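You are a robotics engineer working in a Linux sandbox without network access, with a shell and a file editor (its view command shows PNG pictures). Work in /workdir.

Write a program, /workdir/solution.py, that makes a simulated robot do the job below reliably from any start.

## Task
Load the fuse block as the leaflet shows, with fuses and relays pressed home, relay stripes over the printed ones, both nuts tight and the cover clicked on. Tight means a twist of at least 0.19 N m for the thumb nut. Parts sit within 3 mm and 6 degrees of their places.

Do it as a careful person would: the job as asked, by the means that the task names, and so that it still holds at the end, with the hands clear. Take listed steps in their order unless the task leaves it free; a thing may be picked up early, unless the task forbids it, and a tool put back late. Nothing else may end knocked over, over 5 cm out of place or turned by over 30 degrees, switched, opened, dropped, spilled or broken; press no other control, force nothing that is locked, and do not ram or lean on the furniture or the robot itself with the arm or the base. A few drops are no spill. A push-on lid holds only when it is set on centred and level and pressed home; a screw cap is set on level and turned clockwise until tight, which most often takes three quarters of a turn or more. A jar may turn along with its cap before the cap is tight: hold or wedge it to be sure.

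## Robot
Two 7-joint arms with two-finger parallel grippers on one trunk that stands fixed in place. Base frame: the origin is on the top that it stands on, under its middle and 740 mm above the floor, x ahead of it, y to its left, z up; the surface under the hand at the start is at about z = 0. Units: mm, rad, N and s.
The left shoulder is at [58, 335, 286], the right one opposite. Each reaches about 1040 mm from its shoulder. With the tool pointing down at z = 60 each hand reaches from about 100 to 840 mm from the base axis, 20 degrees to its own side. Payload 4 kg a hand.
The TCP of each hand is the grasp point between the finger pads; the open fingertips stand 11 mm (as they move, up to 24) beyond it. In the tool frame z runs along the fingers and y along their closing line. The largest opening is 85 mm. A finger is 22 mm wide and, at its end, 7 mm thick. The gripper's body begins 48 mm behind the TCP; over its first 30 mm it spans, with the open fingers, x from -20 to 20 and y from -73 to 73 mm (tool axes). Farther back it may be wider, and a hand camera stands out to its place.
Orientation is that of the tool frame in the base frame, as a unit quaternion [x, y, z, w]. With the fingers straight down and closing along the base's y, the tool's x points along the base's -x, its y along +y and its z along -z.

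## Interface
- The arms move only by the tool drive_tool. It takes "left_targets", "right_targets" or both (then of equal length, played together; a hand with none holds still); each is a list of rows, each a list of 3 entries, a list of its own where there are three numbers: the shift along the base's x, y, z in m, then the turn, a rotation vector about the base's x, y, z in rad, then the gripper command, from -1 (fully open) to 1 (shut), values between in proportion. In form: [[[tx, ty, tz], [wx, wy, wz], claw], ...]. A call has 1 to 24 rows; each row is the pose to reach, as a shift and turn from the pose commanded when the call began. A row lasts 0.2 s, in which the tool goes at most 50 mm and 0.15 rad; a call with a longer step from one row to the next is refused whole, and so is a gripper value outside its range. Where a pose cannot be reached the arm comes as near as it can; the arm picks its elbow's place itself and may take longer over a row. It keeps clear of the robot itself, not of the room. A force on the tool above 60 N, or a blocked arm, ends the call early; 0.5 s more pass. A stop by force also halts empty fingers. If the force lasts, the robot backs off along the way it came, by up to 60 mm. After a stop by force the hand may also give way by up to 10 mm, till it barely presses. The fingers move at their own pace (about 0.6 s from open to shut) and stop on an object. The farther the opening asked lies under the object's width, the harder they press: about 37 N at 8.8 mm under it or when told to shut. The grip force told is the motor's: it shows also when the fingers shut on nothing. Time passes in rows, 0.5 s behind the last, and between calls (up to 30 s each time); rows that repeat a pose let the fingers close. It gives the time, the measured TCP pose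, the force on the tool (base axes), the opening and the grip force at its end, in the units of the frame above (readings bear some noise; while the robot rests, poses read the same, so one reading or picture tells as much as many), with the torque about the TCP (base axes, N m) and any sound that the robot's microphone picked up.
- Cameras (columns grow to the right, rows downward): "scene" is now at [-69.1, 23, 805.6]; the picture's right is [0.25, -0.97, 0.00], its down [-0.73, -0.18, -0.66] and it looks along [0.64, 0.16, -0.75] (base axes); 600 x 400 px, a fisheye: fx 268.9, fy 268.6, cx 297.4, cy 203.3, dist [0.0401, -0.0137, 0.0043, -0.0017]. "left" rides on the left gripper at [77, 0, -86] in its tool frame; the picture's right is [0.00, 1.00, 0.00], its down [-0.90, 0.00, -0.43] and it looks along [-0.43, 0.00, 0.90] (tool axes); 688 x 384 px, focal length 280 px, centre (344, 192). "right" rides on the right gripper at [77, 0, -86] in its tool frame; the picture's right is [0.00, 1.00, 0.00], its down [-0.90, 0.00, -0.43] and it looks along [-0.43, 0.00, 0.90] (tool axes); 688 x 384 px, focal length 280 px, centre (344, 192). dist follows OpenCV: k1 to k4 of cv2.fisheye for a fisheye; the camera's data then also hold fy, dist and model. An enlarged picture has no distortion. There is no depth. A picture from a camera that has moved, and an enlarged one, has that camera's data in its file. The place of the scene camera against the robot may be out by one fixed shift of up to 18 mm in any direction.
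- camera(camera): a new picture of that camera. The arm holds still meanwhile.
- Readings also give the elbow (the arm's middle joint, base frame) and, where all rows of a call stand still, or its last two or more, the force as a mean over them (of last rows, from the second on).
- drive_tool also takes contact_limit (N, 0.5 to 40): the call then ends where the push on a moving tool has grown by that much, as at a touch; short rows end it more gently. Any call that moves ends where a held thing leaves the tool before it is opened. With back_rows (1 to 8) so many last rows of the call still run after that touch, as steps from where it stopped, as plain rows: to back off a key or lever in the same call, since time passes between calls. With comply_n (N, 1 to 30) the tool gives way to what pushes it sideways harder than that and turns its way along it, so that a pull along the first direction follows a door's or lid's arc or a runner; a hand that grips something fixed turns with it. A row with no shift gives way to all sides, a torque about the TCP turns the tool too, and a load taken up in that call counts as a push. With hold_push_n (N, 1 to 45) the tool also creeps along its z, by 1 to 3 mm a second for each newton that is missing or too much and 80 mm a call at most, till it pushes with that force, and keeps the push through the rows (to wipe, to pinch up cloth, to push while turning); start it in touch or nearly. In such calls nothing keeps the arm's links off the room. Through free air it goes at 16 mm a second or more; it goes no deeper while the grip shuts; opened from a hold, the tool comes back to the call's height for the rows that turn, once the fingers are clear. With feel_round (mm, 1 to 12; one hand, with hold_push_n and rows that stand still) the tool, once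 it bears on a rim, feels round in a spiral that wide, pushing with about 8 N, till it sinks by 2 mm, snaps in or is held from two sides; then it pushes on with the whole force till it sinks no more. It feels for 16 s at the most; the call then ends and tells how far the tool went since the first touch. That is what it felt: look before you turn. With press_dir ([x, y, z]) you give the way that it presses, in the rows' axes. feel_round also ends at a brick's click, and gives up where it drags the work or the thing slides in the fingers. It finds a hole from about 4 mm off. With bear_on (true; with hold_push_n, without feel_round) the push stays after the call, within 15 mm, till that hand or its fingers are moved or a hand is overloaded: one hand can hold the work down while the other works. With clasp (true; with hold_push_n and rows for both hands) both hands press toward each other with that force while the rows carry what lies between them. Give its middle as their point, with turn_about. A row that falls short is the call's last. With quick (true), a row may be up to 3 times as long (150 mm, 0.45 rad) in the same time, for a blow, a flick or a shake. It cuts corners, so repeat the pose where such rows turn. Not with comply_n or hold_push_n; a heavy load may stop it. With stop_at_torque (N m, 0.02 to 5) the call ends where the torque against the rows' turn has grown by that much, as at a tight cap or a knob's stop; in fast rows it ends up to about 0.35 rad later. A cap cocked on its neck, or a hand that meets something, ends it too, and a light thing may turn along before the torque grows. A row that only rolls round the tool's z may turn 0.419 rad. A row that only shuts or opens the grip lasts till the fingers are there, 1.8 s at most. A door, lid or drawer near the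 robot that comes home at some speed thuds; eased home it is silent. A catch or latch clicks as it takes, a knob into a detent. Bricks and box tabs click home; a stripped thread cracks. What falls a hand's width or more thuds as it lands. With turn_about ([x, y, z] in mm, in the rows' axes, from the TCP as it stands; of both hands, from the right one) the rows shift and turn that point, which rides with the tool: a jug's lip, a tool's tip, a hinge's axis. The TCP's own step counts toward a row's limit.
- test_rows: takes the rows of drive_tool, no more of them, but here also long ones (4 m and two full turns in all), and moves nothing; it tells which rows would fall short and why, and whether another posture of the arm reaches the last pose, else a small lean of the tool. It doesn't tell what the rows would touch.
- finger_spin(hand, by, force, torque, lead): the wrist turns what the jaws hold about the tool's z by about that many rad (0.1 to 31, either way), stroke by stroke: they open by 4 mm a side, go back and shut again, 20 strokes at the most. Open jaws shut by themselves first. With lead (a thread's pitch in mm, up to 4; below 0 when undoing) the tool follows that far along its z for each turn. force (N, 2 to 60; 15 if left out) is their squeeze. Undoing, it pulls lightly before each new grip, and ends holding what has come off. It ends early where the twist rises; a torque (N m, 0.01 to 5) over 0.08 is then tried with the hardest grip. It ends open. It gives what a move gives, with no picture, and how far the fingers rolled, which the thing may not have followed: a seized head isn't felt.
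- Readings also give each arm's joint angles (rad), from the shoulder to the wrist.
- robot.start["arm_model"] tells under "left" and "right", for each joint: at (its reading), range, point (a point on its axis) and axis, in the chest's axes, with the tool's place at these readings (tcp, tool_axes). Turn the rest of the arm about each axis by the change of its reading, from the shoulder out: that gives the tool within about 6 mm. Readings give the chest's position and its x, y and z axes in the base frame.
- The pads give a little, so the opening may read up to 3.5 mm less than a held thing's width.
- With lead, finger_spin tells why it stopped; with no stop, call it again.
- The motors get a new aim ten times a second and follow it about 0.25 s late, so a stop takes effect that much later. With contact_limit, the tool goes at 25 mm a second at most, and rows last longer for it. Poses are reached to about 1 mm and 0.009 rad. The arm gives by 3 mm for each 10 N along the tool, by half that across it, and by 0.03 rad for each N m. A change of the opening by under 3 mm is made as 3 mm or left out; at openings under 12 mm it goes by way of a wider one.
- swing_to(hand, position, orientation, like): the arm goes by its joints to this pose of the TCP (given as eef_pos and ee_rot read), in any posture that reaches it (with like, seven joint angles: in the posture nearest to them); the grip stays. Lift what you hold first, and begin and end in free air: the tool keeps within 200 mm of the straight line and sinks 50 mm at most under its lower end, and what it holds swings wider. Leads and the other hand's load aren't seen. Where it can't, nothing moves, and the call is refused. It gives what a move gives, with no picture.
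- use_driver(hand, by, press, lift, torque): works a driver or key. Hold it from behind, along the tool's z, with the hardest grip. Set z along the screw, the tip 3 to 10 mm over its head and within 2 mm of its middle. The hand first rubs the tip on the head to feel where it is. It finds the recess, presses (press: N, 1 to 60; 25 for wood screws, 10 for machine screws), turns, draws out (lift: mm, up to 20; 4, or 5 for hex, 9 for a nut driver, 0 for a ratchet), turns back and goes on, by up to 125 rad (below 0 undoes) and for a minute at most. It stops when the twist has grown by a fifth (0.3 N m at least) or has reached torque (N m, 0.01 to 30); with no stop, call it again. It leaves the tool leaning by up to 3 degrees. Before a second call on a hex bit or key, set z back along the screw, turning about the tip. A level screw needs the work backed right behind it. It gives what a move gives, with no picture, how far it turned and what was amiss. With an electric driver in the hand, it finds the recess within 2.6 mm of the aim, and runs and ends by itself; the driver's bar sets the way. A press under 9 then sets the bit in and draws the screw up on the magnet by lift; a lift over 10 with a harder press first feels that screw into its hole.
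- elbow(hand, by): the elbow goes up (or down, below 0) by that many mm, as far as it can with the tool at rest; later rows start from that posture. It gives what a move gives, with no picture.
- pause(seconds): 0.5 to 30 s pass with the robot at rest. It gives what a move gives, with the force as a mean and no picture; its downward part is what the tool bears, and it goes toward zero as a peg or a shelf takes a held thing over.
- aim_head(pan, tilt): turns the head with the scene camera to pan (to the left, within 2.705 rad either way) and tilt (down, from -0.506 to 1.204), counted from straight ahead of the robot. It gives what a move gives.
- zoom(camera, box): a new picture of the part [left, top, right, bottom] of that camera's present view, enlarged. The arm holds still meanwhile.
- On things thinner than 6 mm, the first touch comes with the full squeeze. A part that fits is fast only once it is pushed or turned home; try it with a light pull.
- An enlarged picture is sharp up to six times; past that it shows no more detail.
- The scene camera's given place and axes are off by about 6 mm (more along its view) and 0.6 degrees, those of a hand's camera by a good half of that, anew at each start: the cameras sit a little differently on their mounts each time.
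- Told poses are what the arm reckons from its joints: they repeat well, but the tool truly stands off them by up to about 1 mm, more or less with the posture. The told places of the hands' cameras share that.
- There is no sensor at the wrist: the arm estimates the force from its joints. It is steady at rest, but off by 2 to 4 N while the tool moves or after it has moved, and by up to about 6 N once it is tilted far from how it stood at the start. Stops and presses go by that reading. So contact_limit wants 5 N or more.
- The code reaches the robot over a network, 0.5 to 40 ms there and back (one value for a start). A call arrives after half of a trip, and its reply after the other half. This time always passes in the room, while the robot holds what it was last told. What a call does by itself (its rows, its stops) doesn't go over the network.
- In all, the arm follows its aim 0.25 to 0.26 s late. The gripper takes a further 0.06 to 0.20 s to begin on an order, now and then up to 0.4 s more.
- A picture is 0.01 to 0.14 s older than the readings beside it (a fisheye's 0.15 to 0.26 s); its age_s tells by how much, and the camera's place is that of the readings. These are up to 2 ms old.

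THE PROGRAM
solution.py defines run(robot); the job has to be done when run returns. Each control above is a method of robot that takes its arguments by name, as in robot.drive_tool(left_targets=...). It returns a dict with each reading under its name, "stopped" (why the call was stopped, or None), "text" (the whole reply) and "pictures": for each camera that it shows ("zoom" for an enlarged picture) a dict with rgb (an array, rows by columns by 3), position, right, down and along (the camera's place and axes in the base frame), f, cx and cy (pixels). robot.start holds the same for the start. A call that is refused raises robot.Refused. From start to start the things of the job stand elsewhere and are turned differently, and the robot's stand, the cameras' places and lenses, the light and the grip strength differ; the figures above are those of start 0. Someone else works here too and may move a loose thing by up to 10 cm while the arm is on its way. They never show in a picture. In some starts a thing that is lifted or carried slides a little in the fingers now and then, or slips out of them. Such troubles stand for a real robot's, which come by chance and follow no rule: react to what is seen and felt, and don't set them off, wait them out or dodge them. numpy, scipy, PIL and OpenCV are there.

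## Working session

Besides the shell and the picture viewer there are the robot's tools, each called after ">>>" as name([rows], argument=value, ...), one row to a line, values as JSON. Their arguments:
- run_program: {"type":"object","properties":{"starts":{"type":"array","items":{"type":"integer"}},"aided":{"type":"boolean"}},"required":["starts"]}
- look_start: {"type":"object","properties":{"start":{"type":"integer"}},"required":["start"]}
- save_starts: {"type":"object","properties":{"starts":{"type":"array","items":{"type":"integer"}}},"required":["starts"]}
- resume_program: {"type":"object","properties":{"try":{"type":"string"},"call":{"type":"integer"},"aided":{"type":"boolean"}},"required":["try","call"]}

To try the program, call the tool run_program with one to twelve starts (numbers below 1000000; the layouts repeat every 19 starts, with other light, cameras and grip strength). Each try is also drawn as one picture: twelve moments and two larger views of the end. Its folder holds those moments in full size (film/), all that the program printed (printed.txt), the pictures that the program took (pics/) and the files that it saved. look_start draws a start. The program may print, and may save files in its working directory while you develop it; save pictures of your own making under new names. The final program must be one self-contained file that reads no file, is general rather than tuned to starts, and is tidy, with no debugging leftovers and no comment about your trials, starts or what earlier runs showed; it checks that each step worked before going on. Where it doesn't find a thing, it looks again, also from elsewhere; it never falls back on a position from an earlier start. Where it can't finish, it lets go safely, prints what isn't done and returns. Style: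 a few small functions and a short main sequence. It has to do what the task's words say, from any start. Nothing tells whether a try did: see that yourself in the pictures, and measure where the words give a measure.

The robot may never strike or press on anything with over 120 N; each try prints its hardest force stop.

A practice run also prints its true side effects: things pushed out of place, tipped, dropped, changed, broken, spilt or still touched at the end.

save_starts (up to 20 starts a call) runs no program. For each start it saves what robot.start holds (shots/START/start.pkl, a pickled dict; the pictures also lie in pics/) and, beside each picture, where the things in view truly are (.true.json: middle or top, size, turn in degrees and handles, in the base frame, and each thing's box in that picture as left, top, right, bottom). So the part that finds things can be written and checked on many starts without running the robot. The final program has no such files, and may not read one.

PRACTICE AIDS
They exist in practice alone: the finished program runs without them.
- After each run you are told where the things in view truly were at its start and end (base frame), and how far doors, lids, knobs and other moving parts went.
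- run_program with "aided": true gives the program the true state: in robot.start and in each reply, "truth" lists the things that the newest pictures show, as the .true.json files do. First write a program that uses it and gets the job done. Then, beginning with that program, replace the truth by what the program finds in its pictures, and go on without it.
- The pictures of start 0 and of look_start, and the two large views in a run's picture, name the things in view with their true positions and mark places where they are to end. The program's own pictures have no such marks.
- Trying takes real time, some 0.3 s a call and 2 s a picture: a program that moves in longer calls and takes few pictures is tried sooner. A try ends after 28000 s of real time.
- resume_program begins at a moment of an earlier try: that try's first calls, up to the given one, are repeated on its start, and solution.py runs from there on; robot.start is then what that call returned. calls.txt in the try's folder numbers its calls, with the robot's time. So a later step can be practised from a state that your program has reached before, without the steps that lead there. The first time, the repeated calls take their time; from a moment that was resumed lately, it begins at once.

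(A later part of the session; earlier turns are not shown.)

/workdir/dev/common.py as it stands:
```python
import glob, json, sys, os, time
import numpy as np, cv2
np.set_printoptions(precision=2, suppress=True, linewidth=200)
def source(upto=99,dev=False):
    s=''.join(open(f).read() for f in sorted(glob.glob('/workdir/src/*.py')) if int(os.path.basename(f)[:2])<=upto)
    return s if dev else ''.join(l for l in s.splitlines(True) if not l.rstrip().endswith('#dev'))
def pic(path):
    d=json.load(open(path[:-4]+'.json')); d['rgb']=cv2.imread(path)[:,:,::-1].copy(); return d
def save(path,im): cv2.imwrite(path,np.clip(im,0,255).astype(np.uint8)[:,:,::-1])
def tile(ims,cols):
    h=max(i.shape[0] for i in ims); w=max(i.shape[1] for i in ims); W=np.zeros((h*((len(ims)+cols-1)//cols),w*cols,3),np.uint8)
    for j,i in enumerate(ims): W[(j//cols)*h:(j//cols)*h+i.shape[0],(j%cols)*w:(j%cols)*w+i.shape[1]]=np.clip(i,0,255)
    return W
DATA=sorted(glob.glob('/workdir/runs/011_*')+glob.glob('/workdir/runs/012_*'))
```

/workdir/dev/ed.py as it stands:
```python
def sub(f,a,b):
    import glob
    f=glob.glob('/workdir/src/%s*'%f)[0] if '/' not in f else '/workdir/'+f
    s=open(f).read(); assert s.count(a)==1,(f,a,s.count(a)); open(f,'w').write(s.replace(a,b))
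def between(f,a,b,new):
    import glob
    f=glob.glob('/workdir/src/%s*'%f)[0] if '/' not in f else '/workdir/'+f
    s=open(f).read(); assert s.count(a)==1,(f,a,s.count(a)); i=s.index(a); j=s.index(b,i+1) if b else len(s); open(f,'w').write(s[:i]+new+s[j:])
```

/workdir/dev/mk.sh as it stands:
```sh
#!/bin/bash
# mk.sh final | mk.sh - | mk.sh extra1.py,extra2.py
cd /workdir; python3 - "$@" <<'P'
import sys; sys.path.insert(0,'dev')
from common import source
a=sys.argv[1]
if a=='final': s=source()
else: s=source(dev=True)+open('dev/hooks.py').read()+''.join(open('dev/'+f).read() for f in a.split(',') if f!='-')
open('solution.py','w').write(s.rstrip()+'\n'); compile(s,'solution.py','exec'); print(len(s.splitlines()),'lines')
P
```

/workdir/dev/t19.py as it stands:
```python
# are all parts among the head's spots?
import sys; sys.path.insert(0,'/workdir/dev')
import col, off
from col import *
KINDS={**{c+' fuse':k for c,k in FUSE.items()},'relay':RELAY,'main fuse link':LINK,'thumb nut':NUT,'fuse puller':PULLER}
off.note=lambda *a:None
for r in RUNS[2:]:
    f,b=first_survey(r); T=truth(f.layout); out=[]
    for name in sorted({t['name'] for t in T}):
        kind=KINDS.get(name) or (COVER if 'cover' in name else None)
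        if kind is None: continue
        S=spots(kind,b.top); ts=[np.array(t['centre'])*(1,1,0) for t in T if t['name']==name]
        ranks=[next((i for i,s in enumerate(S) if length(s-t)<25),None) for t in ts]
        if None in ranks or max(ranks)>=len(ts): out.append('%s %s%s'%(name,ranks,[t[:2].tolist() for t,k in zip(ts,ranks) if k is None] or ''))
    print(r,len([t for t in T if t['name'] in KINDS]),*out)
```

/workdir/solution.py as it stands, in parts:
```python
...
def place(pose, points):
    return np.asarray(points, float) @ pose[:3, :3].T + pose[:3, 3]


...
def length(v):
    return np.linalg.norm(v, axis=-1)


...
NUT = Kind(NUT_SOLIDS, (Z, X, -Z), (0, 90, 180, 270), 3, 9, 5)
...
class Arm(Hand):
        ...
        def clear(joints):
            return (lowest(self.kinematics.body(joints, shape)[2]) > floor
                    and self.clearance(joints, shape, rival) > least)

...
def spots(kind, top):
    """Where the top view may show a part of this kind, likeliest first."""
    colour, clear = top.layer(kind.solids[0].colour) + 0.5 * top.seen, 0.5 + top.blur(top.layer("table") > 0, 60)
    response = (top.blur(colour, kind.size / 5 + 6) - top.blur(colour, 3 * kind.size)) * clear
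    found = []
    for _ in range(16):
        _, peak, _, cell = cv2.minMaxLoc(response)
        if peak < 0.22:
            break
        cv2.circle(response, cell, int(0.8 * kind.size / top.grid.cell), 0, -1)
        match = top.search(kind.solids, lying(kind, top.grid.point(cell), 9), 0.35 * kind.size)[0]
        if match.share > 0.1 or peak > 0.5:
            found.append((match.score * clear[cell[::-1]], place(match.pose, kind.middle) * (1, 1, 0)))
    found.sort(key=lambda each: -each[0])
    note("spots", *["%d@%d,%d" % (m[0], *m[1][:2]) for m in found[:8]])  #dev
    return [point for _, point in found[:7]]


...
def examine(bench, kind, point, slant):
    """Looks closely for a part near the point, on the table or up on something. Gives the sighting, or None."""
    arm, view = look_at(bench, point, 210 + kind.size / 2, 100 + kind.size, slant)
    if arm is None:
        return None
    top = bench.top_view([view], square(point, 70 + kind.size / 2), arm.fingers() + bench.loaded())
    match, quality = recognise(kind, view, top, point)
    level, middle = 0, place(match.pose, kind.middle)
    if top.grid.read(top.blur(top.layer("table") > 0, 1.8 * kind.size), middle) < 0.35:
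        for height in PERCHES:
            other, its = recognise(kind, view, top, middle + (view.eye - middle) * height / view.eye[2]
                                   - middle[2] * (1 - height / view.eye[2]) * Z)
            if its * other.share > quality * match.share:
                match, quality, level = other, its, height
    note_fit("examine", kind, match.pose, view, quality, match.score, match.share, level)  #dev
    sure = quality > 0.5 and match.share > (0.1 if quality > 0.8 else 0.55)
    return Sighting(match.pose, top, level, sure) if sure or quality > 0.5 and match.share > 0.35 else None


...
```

View /workdir/pics/m.png

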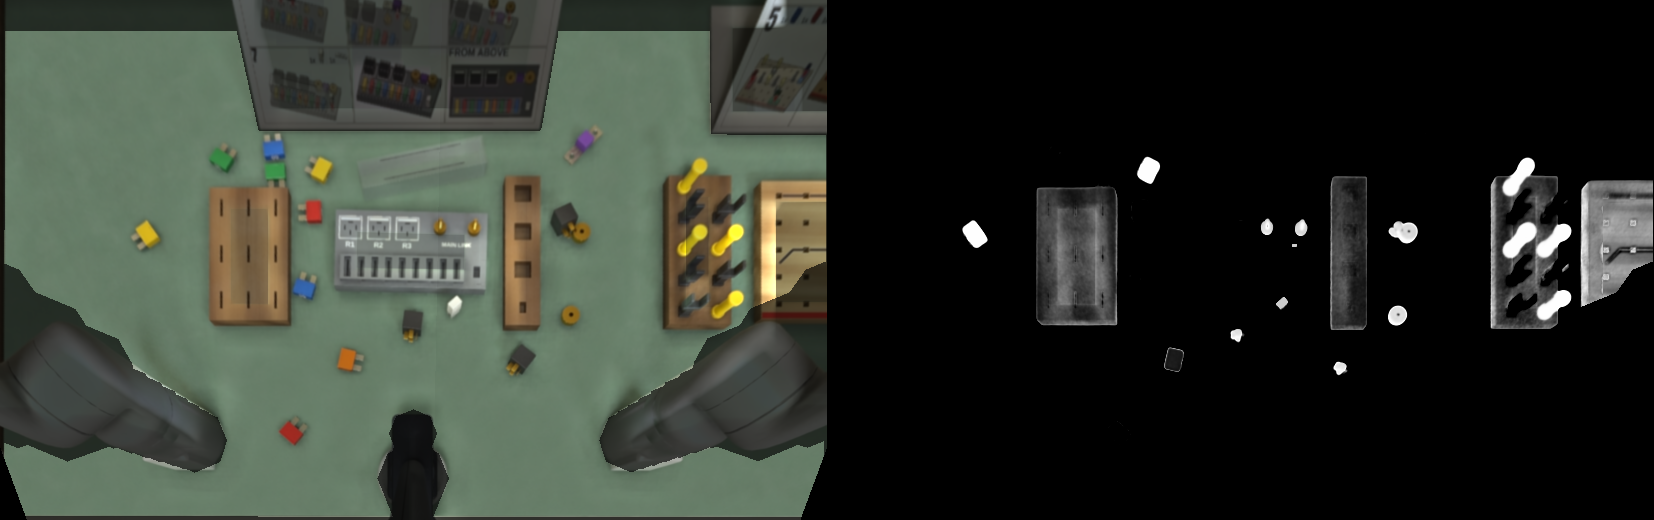

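```bash
cd /workdir; PYTHONPATH=dev python3 - <<'P'
from ed import *
sub('60','''        if match.share > 0.1 or peak > 0.5:
            found.append((match.score * clear[cell[::-1]], place(match.pose, kind.middle) * (1, 1, 0)))
''','''        point = place(match.pose, kind.middle) * (1, 1, 0)
        if (match.share > 0.1 or peak > 0.5) and all(length(point - other) > 15 for _, other in found):
            found.append((match.score * clear[cell[::-1]], point))
''')
sub('60','''    sure = quality > 0.5 and match.share > (0.1 if quality > 0.8 else 0.55)
''','''    sure = quality > (0.78 if kind is NUT else 0.5) and match.share > (0.1 if quality > 0.8 else 0.55)
''')
P
python3 dev/t19.py | grep -v ^find | grep None; dev/mk.sh -; python3 -m pyflakes solution.py 2>/dev/null | head
```

```text
1675 lines
```

>>> run_program(starts=[38,39,40,41,42,44,45,46,47,50,51,53])

```text
start 38: the program ran to its end; ended at 3474 s after 1951 calls; force stops 0; side effects: none; picture: runs/041_start38/film.png
truly, at the start (base frame, mm): fuse block middle [329.0, 52.0, 23.0], turned 91.0 degrees; main fuse link middle [446.0, -266.0, 8.0], turned 30.0 degrees; yellow fuse middle [222.0, -29.0, 5.0], turned 156.0 degrees; red fuse middle [64.0, 109.0, 5.0], turned 162.0 degrees; green fuse middle [186.0, 418.0, 5.0], turned -39.0 degrees; blue fuse middle [389.0, 447.0, 5.0], turned 63.0 degrees; yellow fuse middle [463.0, 266.0, 5.0], turned -34.0 degrees; orange fuse middle [407.0, 66.0, 5.0], turned 13.0 degrees; green fuse middle [438.0, 171.0, 5.0], turned -6.0 degrees; red fuse middle [163.0, 126.0, 5.0], turned -83.0 degrees; blue fuse middle [126.0, 280.0, 5.0], turned 42.0 degrees; relay middle [289.0, -298.0, 14.0], turned -2.0 degrees; relay middle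 [480.0, -164.0, 14.0], turned -128.0 degrees; relay middle [199.0, 91.0, 14.0], turned -101.0 degrees; thumb nut middle [149.0, -5.0, 7.0], turned 159.0 degrees; thumb nut middle [189.0, 60.0, 7.0], turned -172.0 degrees
truly, at the end (base frame, mm): fuse block middle [326.0, 68.0, 23.0], turned 92.0 degrees; main fuse link middle [295.0, 134.0, 35.0], turned -89.0 degrees; fuse puller middle [354.0, 167.0, 25.0], turned -88.0 degrees; yellow fuse middle [360.0, -23.0, 27.0], turned 92.0 degrees; red fuse middle [360.0, -3.0, 27.0], turned 92.0 degrees; green fuse middle [357.0, 97.0, 27.0], turned 92.0 degrees; blue fuse middle [358.0, 37.0, 27.0], turned -88.0 degrees; yellow fuse middle [358.0, 57.0, 27.0], turned -88.0 degrees; orange fuse middle [357.0, 77.0, 27.0], turned -88.0 degrees; green fuse middle [359.0, 17.0, 27.0], turned -88.0 degrees; red fuse middle [356.0, 117.0, 27.0], turned 92.0 degrees; blue fuse middle [126.0, 280.0, 5.0], turned 42.0 degrees; relay middle [298.0, 19.0, 29.0], turned 91.0 degrees; relay middle [296.0, 61.0, 28.0], turned 92.0 degrees; relay middle [299.0, -23.0, 27.0], turned 93.0 degrees; thumb nut middle [293.0, 159.0, 37.0], turned 90.0 degrees
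red fuse 8: the fingers came down on something
red fuse 8: the fingers came down on something
blue fuse 9: the part cannot be taken
blue fuse 9: the part cannot be taken
blue fuse 9: the part cannot be taken
blue fuse 9: the part cannot be taken
blue fuse 9: the part cannot be taken
blue fuse 9: the part cannot be taken
relay 1: stopped in row 1 (right hand): the held thing left the tool; the commanded pose is now the measured one
relay 1: the fingers came down on something
relay 1: the fingers came down on something
relay 1: the fingers came down on something
relay 1: the part is not where it should be in the fingers
nut 1: the fingers missed the nut
Not done: blue fuse 9

start 39: the program ran to its end; ended at 2691 s after 1588 calls; force stops 0; side effects: none; picture: runs/041_start39/film.png
truly, at the start (base frame, mm): fuse block middle [323.0, -55.0, 23.0], turned -88.0 degrees; main fuse link middle [346.0, -286.0, 8.0], turned -161.0 degrees; fuse puller middle [474.0, -247.0, 19.0], turned 60.0 degrees; yellow fuse middle [254.0, 303.0, 5.0], turned 122.0 degrees; red fuse middle [122.0, 162.0, 5.0], turned 165.0 degrees; green fuse middle [185.0, 1.0, 5.0], turned -8.0 degrees; blue fuse middle [495.0, 240.0, 5.0], turned -37.0 degrees; yellow fuse middle [179.0, 59.0, 5.0], turned -162.0 degrees; orange fuse middle [450.0, 305.0, 5.0], turned 56.0 degrees; green fuse middle [480.0, 178.0, 5.0], turned 104.0 degrees; red fuse middle [106.0, 29.0, 5.0], turned -168.0 degrees; blue fuse middle [326.0, 307.0, 5.0], turned -112.0 degrees; relay middle [265.0, -280.0, 14.0], turned 58.0 degrees; relay middle [171.0, -345.0, 14.0], turned 159.0 degrees; relay middle [342.0, -383.0, 14.0], turned 22.0 degrees; thumb nut middle [491.0, -111.0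, 7.0], turned 77.0 degrees
truly, at the end (base frame, mm): fuse block middle [320.0, -57.0, 23.0], turned -90.0 degrees; main fuse link middle [350.0, -123.0, 35.0], turned -90.0 degrees; fuse puller middle [289.0, -155.0, 25.0], turned -90.0 degrees; yellow fuse middle [290.0, 35.0, 27.0], turned 90.0 degrees; red fuse middle [290.0, 15.0, 27.0], turned 90.0 degrees; green fuse middle [290.0, -5.0, 27.0], turned -90.0 degrees; blue fuse middle [290.0, -125.0, 27.0], turned -90.0 degrees; yellow fuse middle [290.0, -45.0, 27.0], turned -90.0 degrees; orange fuse middle [289.0, -65.0, 27.0], turned -90.0 degrees; green fuse middle [290.0, -85.0, 27.0], turned -90.0 degrees; red fuse middle [289.0, -105.0, 27.0], turned 90.0 degrees; blue fuse middle [290.0, -25.0, 27.0], turned 90.0 degrees; relay middle [350.0, 33.0, 27.0], turned -90.0 degrees; relay middle [350.0, -9.0, 27.0], turned -90.0 degrees; relay middle [350.0, -51.0, 27.0], turned -90.0 degrees; thumb nut middle [350.0, -99.0, 37.0], turned 63.0 degrees
The fuse block is loaded.

start 40: the program ran to its end; ended at 7876 s after 4760 calls; force stops 0; side effects: none; picture: runs/041_start40/film.png
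truly, at the start (base frame, mm): fuse block middle [330.0, 20.0, 23.0], turned -90.0 degrees; main fuse link middle [237.0, -264.0, 8.0], turned -160.0 degrees; fuse puller middle [324.0, -331.0, 19.0], turned 20.0 degrees; yellow fuse middle [169.0, 50.0, 5.0], turned -1.0 degrees; red fuse middle [498.0, 287.0, 5.0], turned -118.0 degrees; green fuse middle [392.0, 364.0, 5.0], turned -81.0 degrees; blue fuse middle [167.0, 296.0, 5.0], turned -172.0 degrees; yellow fuse middle [416.0, 66.0, 5.0], turned -1.0 degrees; orange fuse middle [232.0, 54.0, 5.0], turned -83.0 degrees; green fuse middle [94.0, 65.0, 5.0], turned 109.0 degrees; red fuse middle [216.0, -43.0, 5.0], turned 39.0 degrees; blue fuse middle [126.0, 229.0, 5.0], turned 36.0 degrees; relay middle [145.0, -48.0, 14.0], turned -42.0 degrees; relay middle [193.0, -200.0, 14.0], turned -87.0 degrees; relay middle [123.0, -258.0, 19.0], turned -82.0 degrees; thumb nut middle [126.0, -230.0, 7.0], turned 1.0 degrees
truly, at the end (base frame, mm): fuse block middle [327.0, 16.0, 23.0], turned -89.0 degrees; main fuse link middle [359.0, -51.0, 35.0], turned 91.0 degrees; yellow fuse middle [295.0, 107.0, 27.0], turned -89.0 degrees; red fuse middle [295.0, 87.0, 27.0], turned -89.0 degrees; green fuse middle [296.0, 67.0, 27.0], turned -89.0 degrees; blue fuse middle [298.0, -53.0, 27.0], turned 91.0 degrees; yellow fuse middle [296.0, 27.0, 27.0], turned 91.0 degrees; orange fuse middle [297.0, 7.0, 27.0], turned -89.0 degrees; green fuse middle [297.0, -13.0, 27.0], turned 91.0 degrees; red fuse middle [297.0, -33.0, 27.0], turned 91.0 degrees; blue fuse middle [296.0, 47.0, 27.0], turned 91.0 degrees; relay middle [356.0, 64.0, 28.0], turned -89.0 degrees; relay middle [356.0, 106.0, 27.0], turned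 -90.0 degrees; relay middle [122.0, -270.0, 14.0], turned 116.0 degrees; thumb nut middle [359.0, -76.0, 37.0], turned -47.0 degrees; thumb nut middle [358.0, -26.0, 37.0], turned 68.0 degrees
blue fuse 4: the fingers missed the part
yellow fuse 5: stopped (left hand): the held thing left the tool; the commanded pose is now the measured one
relay 3: the part is no longer there
relay 3: the part cannot be taken
relay 3: the part is no longer there
relay 3: the part cannot be taken
relay 3: the part cannot be taken
relay 3: the part cannot be taken
Not done: relay 3

start 41: the program ran to its end; ended at 2804 s after 1619 calls; force stops 0; side effects: none; picture: runs/041_start41/film.png
truly, at the start (base frame, mm): fuse block middle [250.0, -9.0, 23.0], turned 88.0 degrees; main fuse link middle [270.0, -248.0, 8.0], turned 69.0 degrees; yellow fuse middle [207.0, 237.0, 5.0], turned -105.0 degrees; red fuse middle [147.0, 115.0, 5.0], turned -101.0 degrees; green fuse middle [429.0, 335.0, 5.0], turned -9.0 degrees; blue fuse middle [365.0, -6.0, 5.0], turned 11.0 degrees; yellow fuse middle [300.0, 145.0, 5.0], turned 159.0 degrees; orange fuse middle [491.0, 122.0, 5.0], turned 9.0 degrees; green fuse middle [383.0, 104.0, 5.0], turned -84.0 degrees; red fuse middle [308.0, 366.0, 5.0], turned 92.0 degrees; blue fuse middle [488.0, 190.0, 5.0], turned -155.0 degrees; relay middle [383.0, -346.0, 14.0], turned -96.0 degrees; relay middle [268.0, -344.0, 14.0], turned -85.0 degrees; relay middle [461.0, -211.0, 14.0], turned 159.0 degrees; thumb nut middle [140.0, -224.0, 7.0], turned 99.0 degrees; thumb nut middle [380.0, -240.0, 7.0], turned 31.0 degrees
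truly, at the end (base frame, mm): fuse block middle [248.0, -8.0, 23.0], turned 89.0 degrees; main fuse link middle [218.0, 60.0, 35.0], turned -91.0 degrees; yellow fuse middle [279.0, -20.0, 27.0], turned -91.0 degrees; red fuse middle [280.0, 40.0, 27.0], turned 89.0 degrees; green fuse middle [280.0, 20.0, 27.0], turned -91.0 degrees; blue fuse middle [280.0, 60.0, 27.0], turned 89.0 degrees; yellow fuse middle [278.0, -100.0, 27.0], turned -91.0 degrees; orange fuse middle [280.0, 0.0, 27.0], turned -91.0 degrees; green fuse middle [279.0, -60.0, 27.0], turned -91.0 degrees; red fuse middle [278.0, -80.0, 27.0], turned -91.0 degrees; blue fuse middle [279.0, -40.0, 27.0], turned -91.0 degrees; relay middle [217.0, -98.0, 27.0], turned 90.0 degrees; relay middle [217.0, -55.0, 28.0], turned 89.0 degrees; relay middle [218.0, -13.0, 28.0], turned 90.0 degrees; thumb nut middle [219.0, 85.0, 37.0], turned -21.0 degrees; thumb nut middle [219.0, 35.0, 37.0], turned 177.0 degrees
yellow fuse 5: stopped (left hand): the held thing left the tool; the commanded pose is now the measured one
yellow fuse 5: stopped (right hand): the held thing left the tool; the commanded pose is now the measured one
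The fuse block is loaded.

start 42: the program ran to its end; ended at 2917 s after 1661 calls; force stops 0; side effects: none; picture: runs/041_start42/film.png
truly, at the start (base frame, mm): fuse block middle [306.0, -58.0, 23.0], turned -88.0 degrees; main fuse link middle [292.0, -354.0, 8.0], turned -54.0 degrees; yellow fuse middle [136.0, 271.0, 5.0], turned 78.0 degrees; red fuse middle [235.0, 237.0, 5.0], turned 47.0 degrees; green fuse middle [139.0, 108.0, 5.0], turned -146.0 degrees; blue fuse middle [58.0, 118.0, 5.0], turned -43.0 degrees; yellow fuse middle [488.0, 264.0, 5.0], turned 87.0 degrees; orange fuse middle [320.0, 265.0, 5.0], turned 63.0 degrees; green fuse middle [201.0, -42.0, 5.0], turned 140.0 degrees; red fuse middle [110.0, -50.0, 5.0], turned 51.0 degrees; blue fuse middle [383.0, 293.0, 5.0], turned 54.0 degrees; relay middle [362.0, -410.0, 14.0], turned -56.0 degrees; relay middle [450.0, -419.0, 14.0], turned 10.0 degrees; relay middle [209.0, -360.0, 14.0], turned -135.0 degrees; thumb nut middle [204.0, -95.0, 7.0], turned 4.0 degrees; thumb nut middle [139.0, -185.0, 7.0], turned 22.0 degrees
truly, at the end (base frame, mm): fuse block middle [306.0, -61.0, 23.0], turned -89.0 degrees; main fuse link middle [337.0, -127.0, 35.0], turned 90.0 degrees; fuse puller middle [277.0, -160.0, 25.0], turned -89.0 degrees; yellow fuse middle [275.0, -50.0, 27.0], turned 91.0 degrees; red fuse middle [274.0, 10.0, 27.0], turned 91.0 degrees; green fuse middle [275.0, -10.0, 27.0], turned 91.0 degrees; blue fuse middle [277.0, -130.0, 27.0], turned -89.0 degrees; yellow fuse middle [274.0, 30.0, 27.0], turned -89.0 degrees; orange fuse middle [276.0, -70.0, 27.0], turned -89.0 degrees; green fuse middle [276.0, -90.0, 27.0],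 turned 91.0 degrees; red fuse middle [276.0, -110.0, 27.0], turned -89.0 degrees; blue fuse middle [275.0, -30.0, 27.0], turned -89.0 degrees; relay middle [336.0, -55.0, 27.0], turned -88.0 degrees; relay middle [335.0, 29.0, 27.0], turned -90.0 degrees; relay middle [336.0, -13.0, 28.0], turned -89.0 degrees; thumb nut middle [338.0, -153.0, 37.0], turned -64.0 degrees
yellow fuse 1: stopped (left hand): the held thing left the tool; the commanded pose is now the measured one
blue fuse 9: stopped in row 6 (right hand): the held thing left the tool; the commanded pose is now the measured one
The fuse block is loaded.

start 44: the program ran to its end; ended at 2681 s after 1549 calls; force stops 0; side effects: none; picture: runs/041_start44/film.png
truly, at the start (base frame, mm): fuse block middle [339.0, 10.0, 23.0], turned -94.0 degrees; main fuse link middle [391.0, -259.0, 8.0], turned 5.0 degrees; fuse puller middle [465.0, -334.0, 19.0], turned -19.0 degrees; yellow fuse middle [138.0, 8.0, 5.0], turned 84.0 degrees; red fuse middle [361.0, 330.0, 5.0], turned 77.0 degrees; green fuse middle [190.0, 24.0, 5.0], turned -171.0 degrees; blue fuse middle [251.0, 318.0, 5.0], turned 172.0 degrees; yellow fuse middle [489.0, 309.0, 5.0], turned 45.0 degrees; orange fuse middle [123.0, 134.0, 5.0], turned -30.0 degrees; green fuse middle [285.0, 159.0, 5.0], turned -37.0 degrees; red fuse middle [474.0, 212.0, 5.0], turned -11.0 degrees; blue fuse middle [206.0, 133.0, 5.0], turned 60.0 degrees; relay middle [226.0, -248.0, 14.0], turned -152.0 degrees; relay middle [160.0, -216.0, 14.0], turned -48.0 degrees; relay middle [265.0, -313.0, 14.0], turned 88.0 degrees; thumb nut middle [487.0, -214.0, 7.0], turned 116.0 degrees
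truly, at the end (base frame, mm): fuse block middle [334.0, 6.0, 23.0], turned -93.0 degrees; main fuse link middle [360.0, -61.0, 35.0], turned 87.0 degrees; yellow fuse middle [303.0, 20.0, 27.0], turned -93.0 degrees; red fuse middle [300.0, -40.0, 27.0], turned -93.0 degrees; green fuse middle [301.0, -20.0, 27.0], turned -93.0 degrees; blue fuse middle [300.0, -60.0, 27.0], turned 87.0 degrees; yellow fuse middle [307.0, 100.0, 27.0], turned -93.0 degrees; orange fuse middle [303.0, 0.0, 27.0], turned 87.0 degrees; green fuse middle [305.0, 60.0, 27.0], turned -93.0 degrees; red fuse middle [306.0, 80.0, 27.0], turned -93.0 degrees; blue fuse middle [304.0, 40.0, 27.0], turned 87.0 degrees; relay middle [366.0, 53.0, 28.0], turned -93.0 degrees; relay middle [364.0, 11.0, 27.0], turned -92.0 degrees; relay middle [368.0, 95.0, 27.0], turned -94.0 degrees; thumb nut middle [362.0, -37.0, 37.0], turned -146.0 degrees; thumb nut middle [360.0, -87.0, 37.0], turned 29.0 degrees
The fuse block is loaded.

start 45: the program ran to its end; ended at 3070 s after 1783 calls; force stops 0; side effects: none; picture: runs/041_start45/film.png
truly, at the start (base frame, mm): fuse block middle [333.0, -46.0, 23.0], turned -91.0 degrees; main fuse link middle [444.0, -365.0, 8.0], turned 98.0 degrees; fuse puller middle [483.0, -215.0, 19.0], turned -6.0 degrees; yellow fuse middle [119.0, 218.0, 5.0], turned 106.0 degrees; red fuse middle [157.0, 20.0, 5.0], turned 49.0 degrees; green fuse middle [163.0, 78.0, 5.0], turned -138.0 degrees; blue fuse middle [188.0, 290.0, 5.0], turned -57.0 degrees; yellow fuse middle [372.0, 340.0, 5.0], turned 83.0 degrees; orange fuse middle [223.0, -28.0, 5.0], turned 9.0 degrees; green fuse middle [442.0, 80.0, 5.0], turned 88.0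 degrees; red fuse middle [236.0, 86.0, 5.0], turned 133.0 degrees; blue fuse middle [396.0, 270.0, 5.0], turned 85.0 degrees; relay middle [348.0, -374.0, 14.0], turned 175.0 degrees; relay middle [244.0, -361.0, 14.0], turned 21.0 degrees; relay middle [293.0, -333.0, 14.0], turned -161.0 degrees; thumb nut middle [171.0, -125.0, 7.0], turned -160.0 degrees
truly, at the end (base frame, mm): fuse block middle [327.0, -52.0, 23.0], turned -92.0 degrees; main fuse link middle [355.0, -120.0, 35.0], turned 88.0 degrees; fuse puller middle [293.0, -150.0, 25.0], turned 88.0 degrees; yellow fuse middle [297.0, -40.0, 27.0], turned 88.0 degrees; red fuse middle [299.0, 20.0, 27.0], turned -92.0 degrees; green fuse middle [295.0, -79.0, 27.0], turned -92.0 degrees; blue fuse middle [297.0, -20.0, 27.0], turned -92.0 degrees; yellow fuse middle [299.0, 40.0, 27.0], turned 88.0 degrees; orange fuse middle [296.0, -59.0, 27.0], turned 88.0 degrees; green fuse middle [298.0, 0.0, 27.0], turned -92.0 degrees; red fuse middle [295.0, -99.0, 27.0], turned -92.0 degrees; blue fuse middle [294.0, -119.0, 27.0], turned 88.0 degrees; relay middle [357.0, -47.0, 28.0], turned -93.0 degrees; relay middle [359.0, -5.0, 28.0], turned -92.0 degrees; relay middle [360.0, 37.0, 27.0], turned -92.0 degrees; thumb nut middle [354.0, -145.0, 37.0], turned -63.0 degrees
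yellow fuse 1: the fingers missed the part
blue fuse 4: stopped (left hand): the held thing left the tool; the commanded pose is now the measured one
blue fuse 4: stopped in row 4 (left hand): the held thing left the tool; the commanded pose is now the measured one
blue fuse 9: stopped (right hand): the held thing left the tool; the commanded pose is now the measured one
The fuse block is loaded.

start 46: the program ran to its end; ended at 4257 s after 2443 calls; force stops 0; side effects: none; picture: runs/041_start46/film.png
truly, at the start (base frame, mm): fuse block middle [277.0, 38.0, 23.0], turned -94.0 degrees; main fuse link middle [69.0, -171.0, 8.0], turned 75.0 degrees; yellow fuse middle [411.0, 210.0, 5.0], turned -159.0 degrees; red fuse middle [109.0, 198.0, 5.0], turned -2.0 degrees; green fuse middle [157.0, 308.0, 5.0], turned 116.0 degrees; blue fuse middle [408.0, 145.0, 5.0], turned -125.0 degrees; yellow fuse middle [224.0, 352.0, 5.0], turned -81.0 degrees; orange fuse middle [36.0, 242.0, 5.0], turned 41.0 degrees; green fuse middle [283.0, 377.0, 5.0], turned -17.0 degrees; red fuse middle [136.0, 130.0, 5.0], turned -47.0 degrees; blue fuse middle [361.0, 349.0, 5.0], turned 3.0 degrees; relay middle [170.0, 28.0, 14.0], turned -161.0 degrees; relay middle [122.0, -41.0, 14.0], turned -95.0 degrees; relay middle [423.0, -153.0, 14.0], turned -153.0 degrees; thumb nut middle [348.0, -335.0, 7.0], turned 36.0 degrees; thumb nut middle [424.0, -240.0, 7.0], turned 19.0 degrees
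truly, at the end (base frame, mm): fuse block middle [266.0, 37.0, 23.0], turned -97.0 degrees; main fuse link middle [289.0, -32.0, 35.0], turned -96.0 degrees; fuse puller middle [264.0, -22.0, 26.0], turned -94.0 degrees; yellow fuse middle [237.0, 53.0, 27.0], turned -97.0 degrees; red fuse middle [244.0, 112.0, 27.0], turned 83.0 degrees; green fuse middle [157.0, 308.0, 5.0], turned 116.0 degrees; blue fuse middle [227.0, -27.0, 27.0], turned -97.0 degrees; yellow fuse middle [246.0, 132.0, 27.0], turned 83.0 degrees; orange fuse middle [235.0, 33.0, 27.0], turned -97.0 degrees; green fuse middle [242.0, 92.0, 27.0], turned -97.0 degrees; red fuse middle [230.0, -7.0, 27.0], turned 83.0 degrees; blue fuse middle [239.0, 73.0, 27.0], turned 83.0 degrees; relay middle [297.0, 40.0, 28.0], turned -96.0 degrees; relay middle [306.0, 123.0, 27.0], turned -97.0 degrees; relay middle [302.0, 82.0, 27.0], turned -97.0 degrees; thumb nut middle [286.0, -58.0, 37.0], turned 79.0 degrees
blue fuse 4: stopped (left hand): the held thing left the tool; the commanded pose is now the measured one
green fuse 7: the part cannot be taken
green fuse 7: the part cannot be taken
green fuse 7: the part cannot be taken
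green fuse 7: the part cannot be taken
green fuse 7: the part cannot be taken
green fuse 7: the part cannot be taken
relay 2: the fingers came down on something
relay 3: stopped (left hand): the held thing left the tool; the commanded pose is now the measured one
nut 1: stopped in row 14 (right hand): the held thing left the tool; the commanded pose is now the measured one
fuse puller: the part is not in its seat
fuse puller: the part is not in sight
fuse puller: the part is not in sight
Not done: green fuse 7, fuse puller

start 47: the program ran to its end; ended at 4874 s after 3034 calls; force stops 0; side effects: none; picture: runs/041_start47/film.png
truly, at the start (base frame, mm): fuse block middle [378.0, -208.0, 23.0], turned 89.0 degrees; main fuse link middle [175.0, -374.0, 8.0], turned 136.0 degrees; fuse puller middle [147.0, -262.0, 19.0], turned 99.0 degrees; yellow fuse middle [341.0, 164.0, 5.0], turned -95.0 degrees; red fuse middle [541.0, 147.0, 5.0], turned 17.0 degrees; green fuse middle [470.0, 131.0, 5.0], turned -29.0 degrees; blue fuse middle [192.0, 59.0, 5.0], turned -19.0 degrees; yellow fuse middle [492.0, -231.0, 5.0], turned -151.0 degrees; orange fuse middle [481.0, -68.0, 5.0], turned -57.0 degrees; green fuse middle [83.0, 98.0, 5.0], turned -104.0 degrees; red fuse middle [474.0, 24.0, 5.0], turned -91.0 degrees; blue fuse middle [374.0, -56.0, 5.0], turned -82.0 degrees; relay middle [445.0, -459.0, 14.0], turned -131.0 degrees; relay middle [244.0, -411.0, 14.0], turned 131.0 degrees; relay middle [375.0, -414.0, 14.0], turned 149.0 degrees; thumb nut middle [253.0, -472.0, 7.0], turned 74.0 degrees
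truly, at the end (base frame, mm): fuse block middle [377.0, -210.0, 23.0], turned 86.0 degrees; main fuse link middle [351.0, -142.0, 35.0], turned 86.0 degrees; fuse puller middle [415.0, -114.0, 25.0], turned -94.0 degrees; yellow fuse middle [401.0, -304.0, 27.0], turned -94.0 degrees; red fuse middle [411.0, -164.0, 27.0], turned -94.0 degrees; green fuse middle [404.0, -264.0, 27.0], turned -94.0 degrees; blue fuse middle [406.0, -244.0, 27.0], turned -94.0 degrees; yellow fuse middle [407.0, -224.0, 27.0], turned -94.0 degrees; orange fuse middle [408.0, -204.0, 27.0], turned 86.0 degrees; green fuse middle [410.0, -184.0, 27.0], turned 86.0 degrees; red fuse middle [403.0, -284.0, 27.0], turned -94.0 degrees; blue fuse middle [413.0, -145.0, 27.0], turned 86.0 degrees; relay middle [341.0, -298.0, 27.0], turned 87.0 degrees; relay middle [347.0, -214.0, 28.0], turned 85.0 degrees; relay middle [344.0, -256.0, 28.0], turned 86.0 degrees; thumb nut middle [70.0, -443.0, 7.0], turned 134.0 degrees
blue fuse 4: the fingers missed the part
relay 2: the fingers came down on something
relay 2: the fingers came down on something
nut 1: the nut does not come tight
nut 2: the part is not in sight
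nut 2: the part is not in sight
fuse puller: the fingers missed the part
fuse puller: the fingers missed the part
fuse puller: the part does not go in
fuse puller: the fingers missed the part
fuse puller: the part is not in its seat
Not done: nut 2

start 50: the program ran to its end; ended at 2729 s after 1601 calls; force stops 0; side effects: none; picture: runs/041_start50/film.png
truly, at the start (base frame, mm): fuse block middle [320.0, 46.0, 23.0], turned -86.0 degrees; main fuse link middle [506.0, -254.0, 8.0], turned -17.0 degrees; yellow fuse middle [472.0, 194.0, 5.0], turned -64.0 degrees; red fuse middle [79.0, 133.0, 5.0], turned 69.0 degrees; green fuse middle [343.0, 302.0, 26.0], turned -90.0 degrees; blue fuse middle [481.0, 262.0, 5.0], turned 8.0 degrees; yellow fuse middle [172.0, 205.0, 5.0], turned -46.0 degrees; orange fuse middle [195.0, 69.0, 5.0], turned 101.0 degrees; green fuse middle [419.0, 136.0, 5.0], turned 14.0 degrees; red fuse middle [398.0, 349.0, 5.0], turned 27.0 degrees; blue fuse middle [329.0, 392.0, 5.0], turned -143.0 degrees; relay middle [169.0, -127.0, 14.0], turned 165.0 degrees; relay middle [227.0, -230.0, 14.0], turned 105.0 degrees; relay middle [318.0, -265.0, 14.0], turned -68.0 degrees; thumb nut middle [126.0, -206.0, 7.0], turned -134.0 degrees; thumb nut middle [220.0, -31.0, 7.0], turned 81.0 degrees
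truly, at the end (base frame, mm): fuse block middle [324.0, 40.0, 23.0], turned -86.0 degrees; main fuse link middle [359.0, -24.0, 35.0], turned -87.0 degrees; yellow fuse middle [287.0, 130.0, 27.0], turned -86.0 degrees; red fuse middle [297.0, -10.0, 27.0], turned 94.0 degrees; green fuse middle [296.0, 10.0, 27.0], turned -86.0 degrees; blue fuse middle [499.0, 139.0, 5.0], turned 56.0 degrees; yellow fuse middle [293.0, 50.0, 27.0], turned 94.0 degrees; orange fuse middle [294.0, 30.0, 27.0], turned -86.0 degrees; green fuse middle [290.0, 90.0, 27.0], turned -86.0 degrees; red fuse middle [289.0, 110.0, 27.0], turned -86.0 degrees; blue fuse middle [292.0, 70.0, 27.0], turned -86.0 degrees; relay middle [354.0, 48.0, 28.0], turned -86.0 degrees; relay middle [351.0, 90.0, 28.0], turned -86.0 degrees; relay middle [348.0, 132.0, 27.0], turned -87.0 degrees; thumb nut middle [361.0, -50.0, 37.0], turned 100.0 degrees; thumb nut middle [357.0, 0.0, 37.0], turned -170.0 degrees
yellow fuse 1: stopped (left hand): the held thing left the tool; the commanded pose is now the measured one
blue fuse 9: stopped (right hand): the held thing left the tool; the commanded pose is now the measured one
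blue fuse 9: the part cannot be taken
blue fuse 9: the part cannot be taken
blue fuse 9: the part cannot be taken
blue fuse 9: the part cannot be taken
blue fuse 9: the part cannot be taken
Not done: blue fuse 9

start 51: the program ran to its end; ended at 2858 s after 1685 calls; force stops 0; side effects: none; picture: runs/041_start51/film.png
truly, at the start (base frame, mm): fuse block middle [291.0, -4.0, 23.0], turned -88.0 degrees; main fuse link middle [169.0, -335.0, 8.0], turned -7.0 degrees; fuse puller middle [334.0, -244.0, 19.0], turned -162.0 degrees; yellow fuse middle [494.0, 81.0, 5.0], turned -79.0 degrees; red fuse middle [217.0, 390.0, 5.0], turned -19.0 degrees; green fuse middle [160.0, 23.0, 5.0], turned 153.0 degrees; blue fuse middle [271.0, 319.0, 5.0], turned 68.0 degrees; yellow fuse middle [354.0, 313.0, 5.0], turned 171.0 degrees; orange fuse middle [152.0, 341.0, 5.0], turned 136.0 degrees; green fuse middle [50.0, 118.0, 5.0], turned -121.0 degrees; red fuse middle [179.0, 184.0, 5.0], turned 143.0 degrees; blue fuse middle [487.0, 243.0, 5.0], turned -109.0 degrees; relay middle [160.0, -166.0, 14.0], turned 179.0 degrees; relay middle [487.0, -217.0, 14.0], turned -28.0 degrees; relay middle [200.0, -173.0, 14.0], turned 141.0 degrees; thumb nut middle [268.0, -258.0, 7.0], turned -155.0 degrees
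truly, at the end (base frame, mm): fuse block middle [288.0, -8.0, 23.0], turned -90.0 degrees; main fuse link middle [318.0, -75.0, 35.0], turned 89.0 degrees; fuse puller middle [256.0, -106.0, 25.0], turned -90.0 degrees; yellow fuse middle [258.0, 84.0, 27.0], turned -90.0 degrees; red fuse middle [257.0, -56.0, 27.0], turned -90.0 degrees; green fuse middle [257.0, 44.0, 27.0], turned -90.0 degrees; blue fuse middle [257.0, 24.0, 27.0], turned 90.0 degrees; yellow fuse middle [257.0, 4.0, 27.0], turned -90.0 degrees; orange fuse middle [257.0, -16.0, 27.0], turned 90.0 degrees; green fuse middle [257.0, -36.0, 27.0], turned 90.0 degrees; red fuse middle [258.0, 64.0, 27.0], turned 90.0 degrees; blue fuse middle [257.0, -76.0, 27.0], turned -90.0 degrees; relay middle [318.0, 82.0, 27.0], turned -91.0 degrees; relay middle [318.0, -2.0, 29.0], turned -91.0 degrees; relay middle [318.0, 40.0, 27.0], turned -90.0 degrees; thumb nut middle [317.0, -100.0, 37.0], turned 64.0 degrees
The fuse block is loaded.

start 53: the program ran to its end; ended at 2731 s after 1594 calls; force stops 0; side effects: none; picture: runs/041_start53/film.png
truly, at the start (base frame, mm): fuse block middle [198.0, 11.0, 23.0], turned -90.0 degrees; main fuse link middle [528.0, -149.0, 8.0], turned 9.0 degrees; fuse puller middle [295.0, -322.0, 19.0], turned 65.0 degrees; yellow fuse middle [127.0, 195.0, 5.0], turned 53.0 degrees; red fuse middle [310.0, 46.0, 5.0], turned -165.0 degrees; green fuse middle [361.0, 363.0, 5.0], turned 121.0 degrees; blue fuse middle [430.0, 390.0, 5.0], turned 82.0 degrees; yellow fuse middle [336.0, 102.0, 5.0], turned -179.0 degrees; orange fuse middle [463.0, 186.0, 5.0], turned -61.0 degrees; green fuse middle [336.0, -15.0, 5.0], turned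 56.0 degrees; red fuse middle [167.0, 273.0, 5.0], turned -41.0 degrees; blue fuse middle [81.0, 81.0, 5.0], turned 63.0 degrees; relay middle [416.0, -93.0, 14.0], turned 147.0 degrees; relay middle [219.0, -210.0, 14.0], turned 1.0 degrees; relay middle [417.0, -304.0, 14.0], turned 117.0 degrees; thumb nut middle [289.0, -223.0, 7.0], turned 29.0 degrees
truly, at the end (base frame, mm): fuse block middle [193.0, 5.0, 23.0], turned -89.0 degrees; main fuse link middle [223.0, -61.0, 35.0], turned -89.0 degrees; fuse puller middle [163.0, -94.0, 25.0], turned 91.0 degrees; yellow fuse middle [161.0, 96.0, 27.0], turned 91.0 degrees; red fuse middle [162.0, -44.0, 27.0], turned -89.0 degrees; green fuse middle [161.0, 56.0, 27.0], turned -89.0 degrees; blue fuse middle [161.0, 36.0, 27.0], turned -89.0 degrees; yellow fuse middle [162.0, 16.0, 27.0], turned -89.0 degrees; orange fuse middle [162.0, -4.0, 27.0], turned -89.0 degrees; green fuse middle [162.0, -24.0, 27.0], turned 91.0 degrees; red fuse middle [161.0, 76.0, 27.0], turned 91.0 degrees; blue fuse middle [163.0, -64.0, 27.0], turned 91.0 degrees; relay middle [223.0, 11.0, 27.0], turned -89.0 degrees; relay middle [222.0, 53.0, 28.0], turned -89.0 degrees; relay middle [222.0, 95.0, 27.0], turned -90.0 degrees; thumb nut middle [223.0, -37.0, 37.0], turned 4.0 degrees
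blue fuse 9: stopped in row 5 (right hand): the held thing left the tool; the commanded pose is now the measured one
The fuse block is loaded.
```

```bash
cd /workdir; wc -l src/*; ls runs | tail -20; ls dev
```

```text
  101 src/10_geometry.py
   77 src/20_shapes.py
   47 src/25_job.py
  101 src/30_camera.py
   90 src/40_fit.py
  107 src/42_search.py
  308 src/50_arm.py
  250 src/60_bench.py
  184 src/70_plan.py
  300 src/80_do.py
   65 src/90_main.py
 1630 total
033_start37
034_start29
035_start29
036_start24
037_start31
038_start33
039_start33
040_start29
041_start38
041_start39
041_start40
041_start41
041_start42
041_start44
041_start45
041_start46
041_start47
041_start50
041_start51
041_start53
_emb.py
base.py
blk.pkl
blk.py
cal.py
col.py
col2.py
collect.py
common.py
cov.pkl
draw.py
e1.py
e2.py
e3.py
e4.py
e5.py
ed.py
fit.py
hooks.py
last.sh
log.py
m.sh
mk.sh
mont.py
off.py
plans.py
res.py
sight.py
src_b033
src_before_ctx
t1.py
t10.py
t11.py
t12.py
t13.py
t14.py
t15.py
t16.py
t17.py
t18.py
t19.py
t2.py
t20.py
t21.py
t22.py
t23.py
t24.py
t25.py
t26.py
t27.py
t3.py
t4.py
t5.py
t6.py
t7.py
t8.py
t9.py
touch.py
x1.py
x2.py
x3.py
x4.py
x5.py
x6.py
x7.py
xb.py
y1.py
y2.py
y3.py
y4.py
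y5.py
y6.py
y7.py
```

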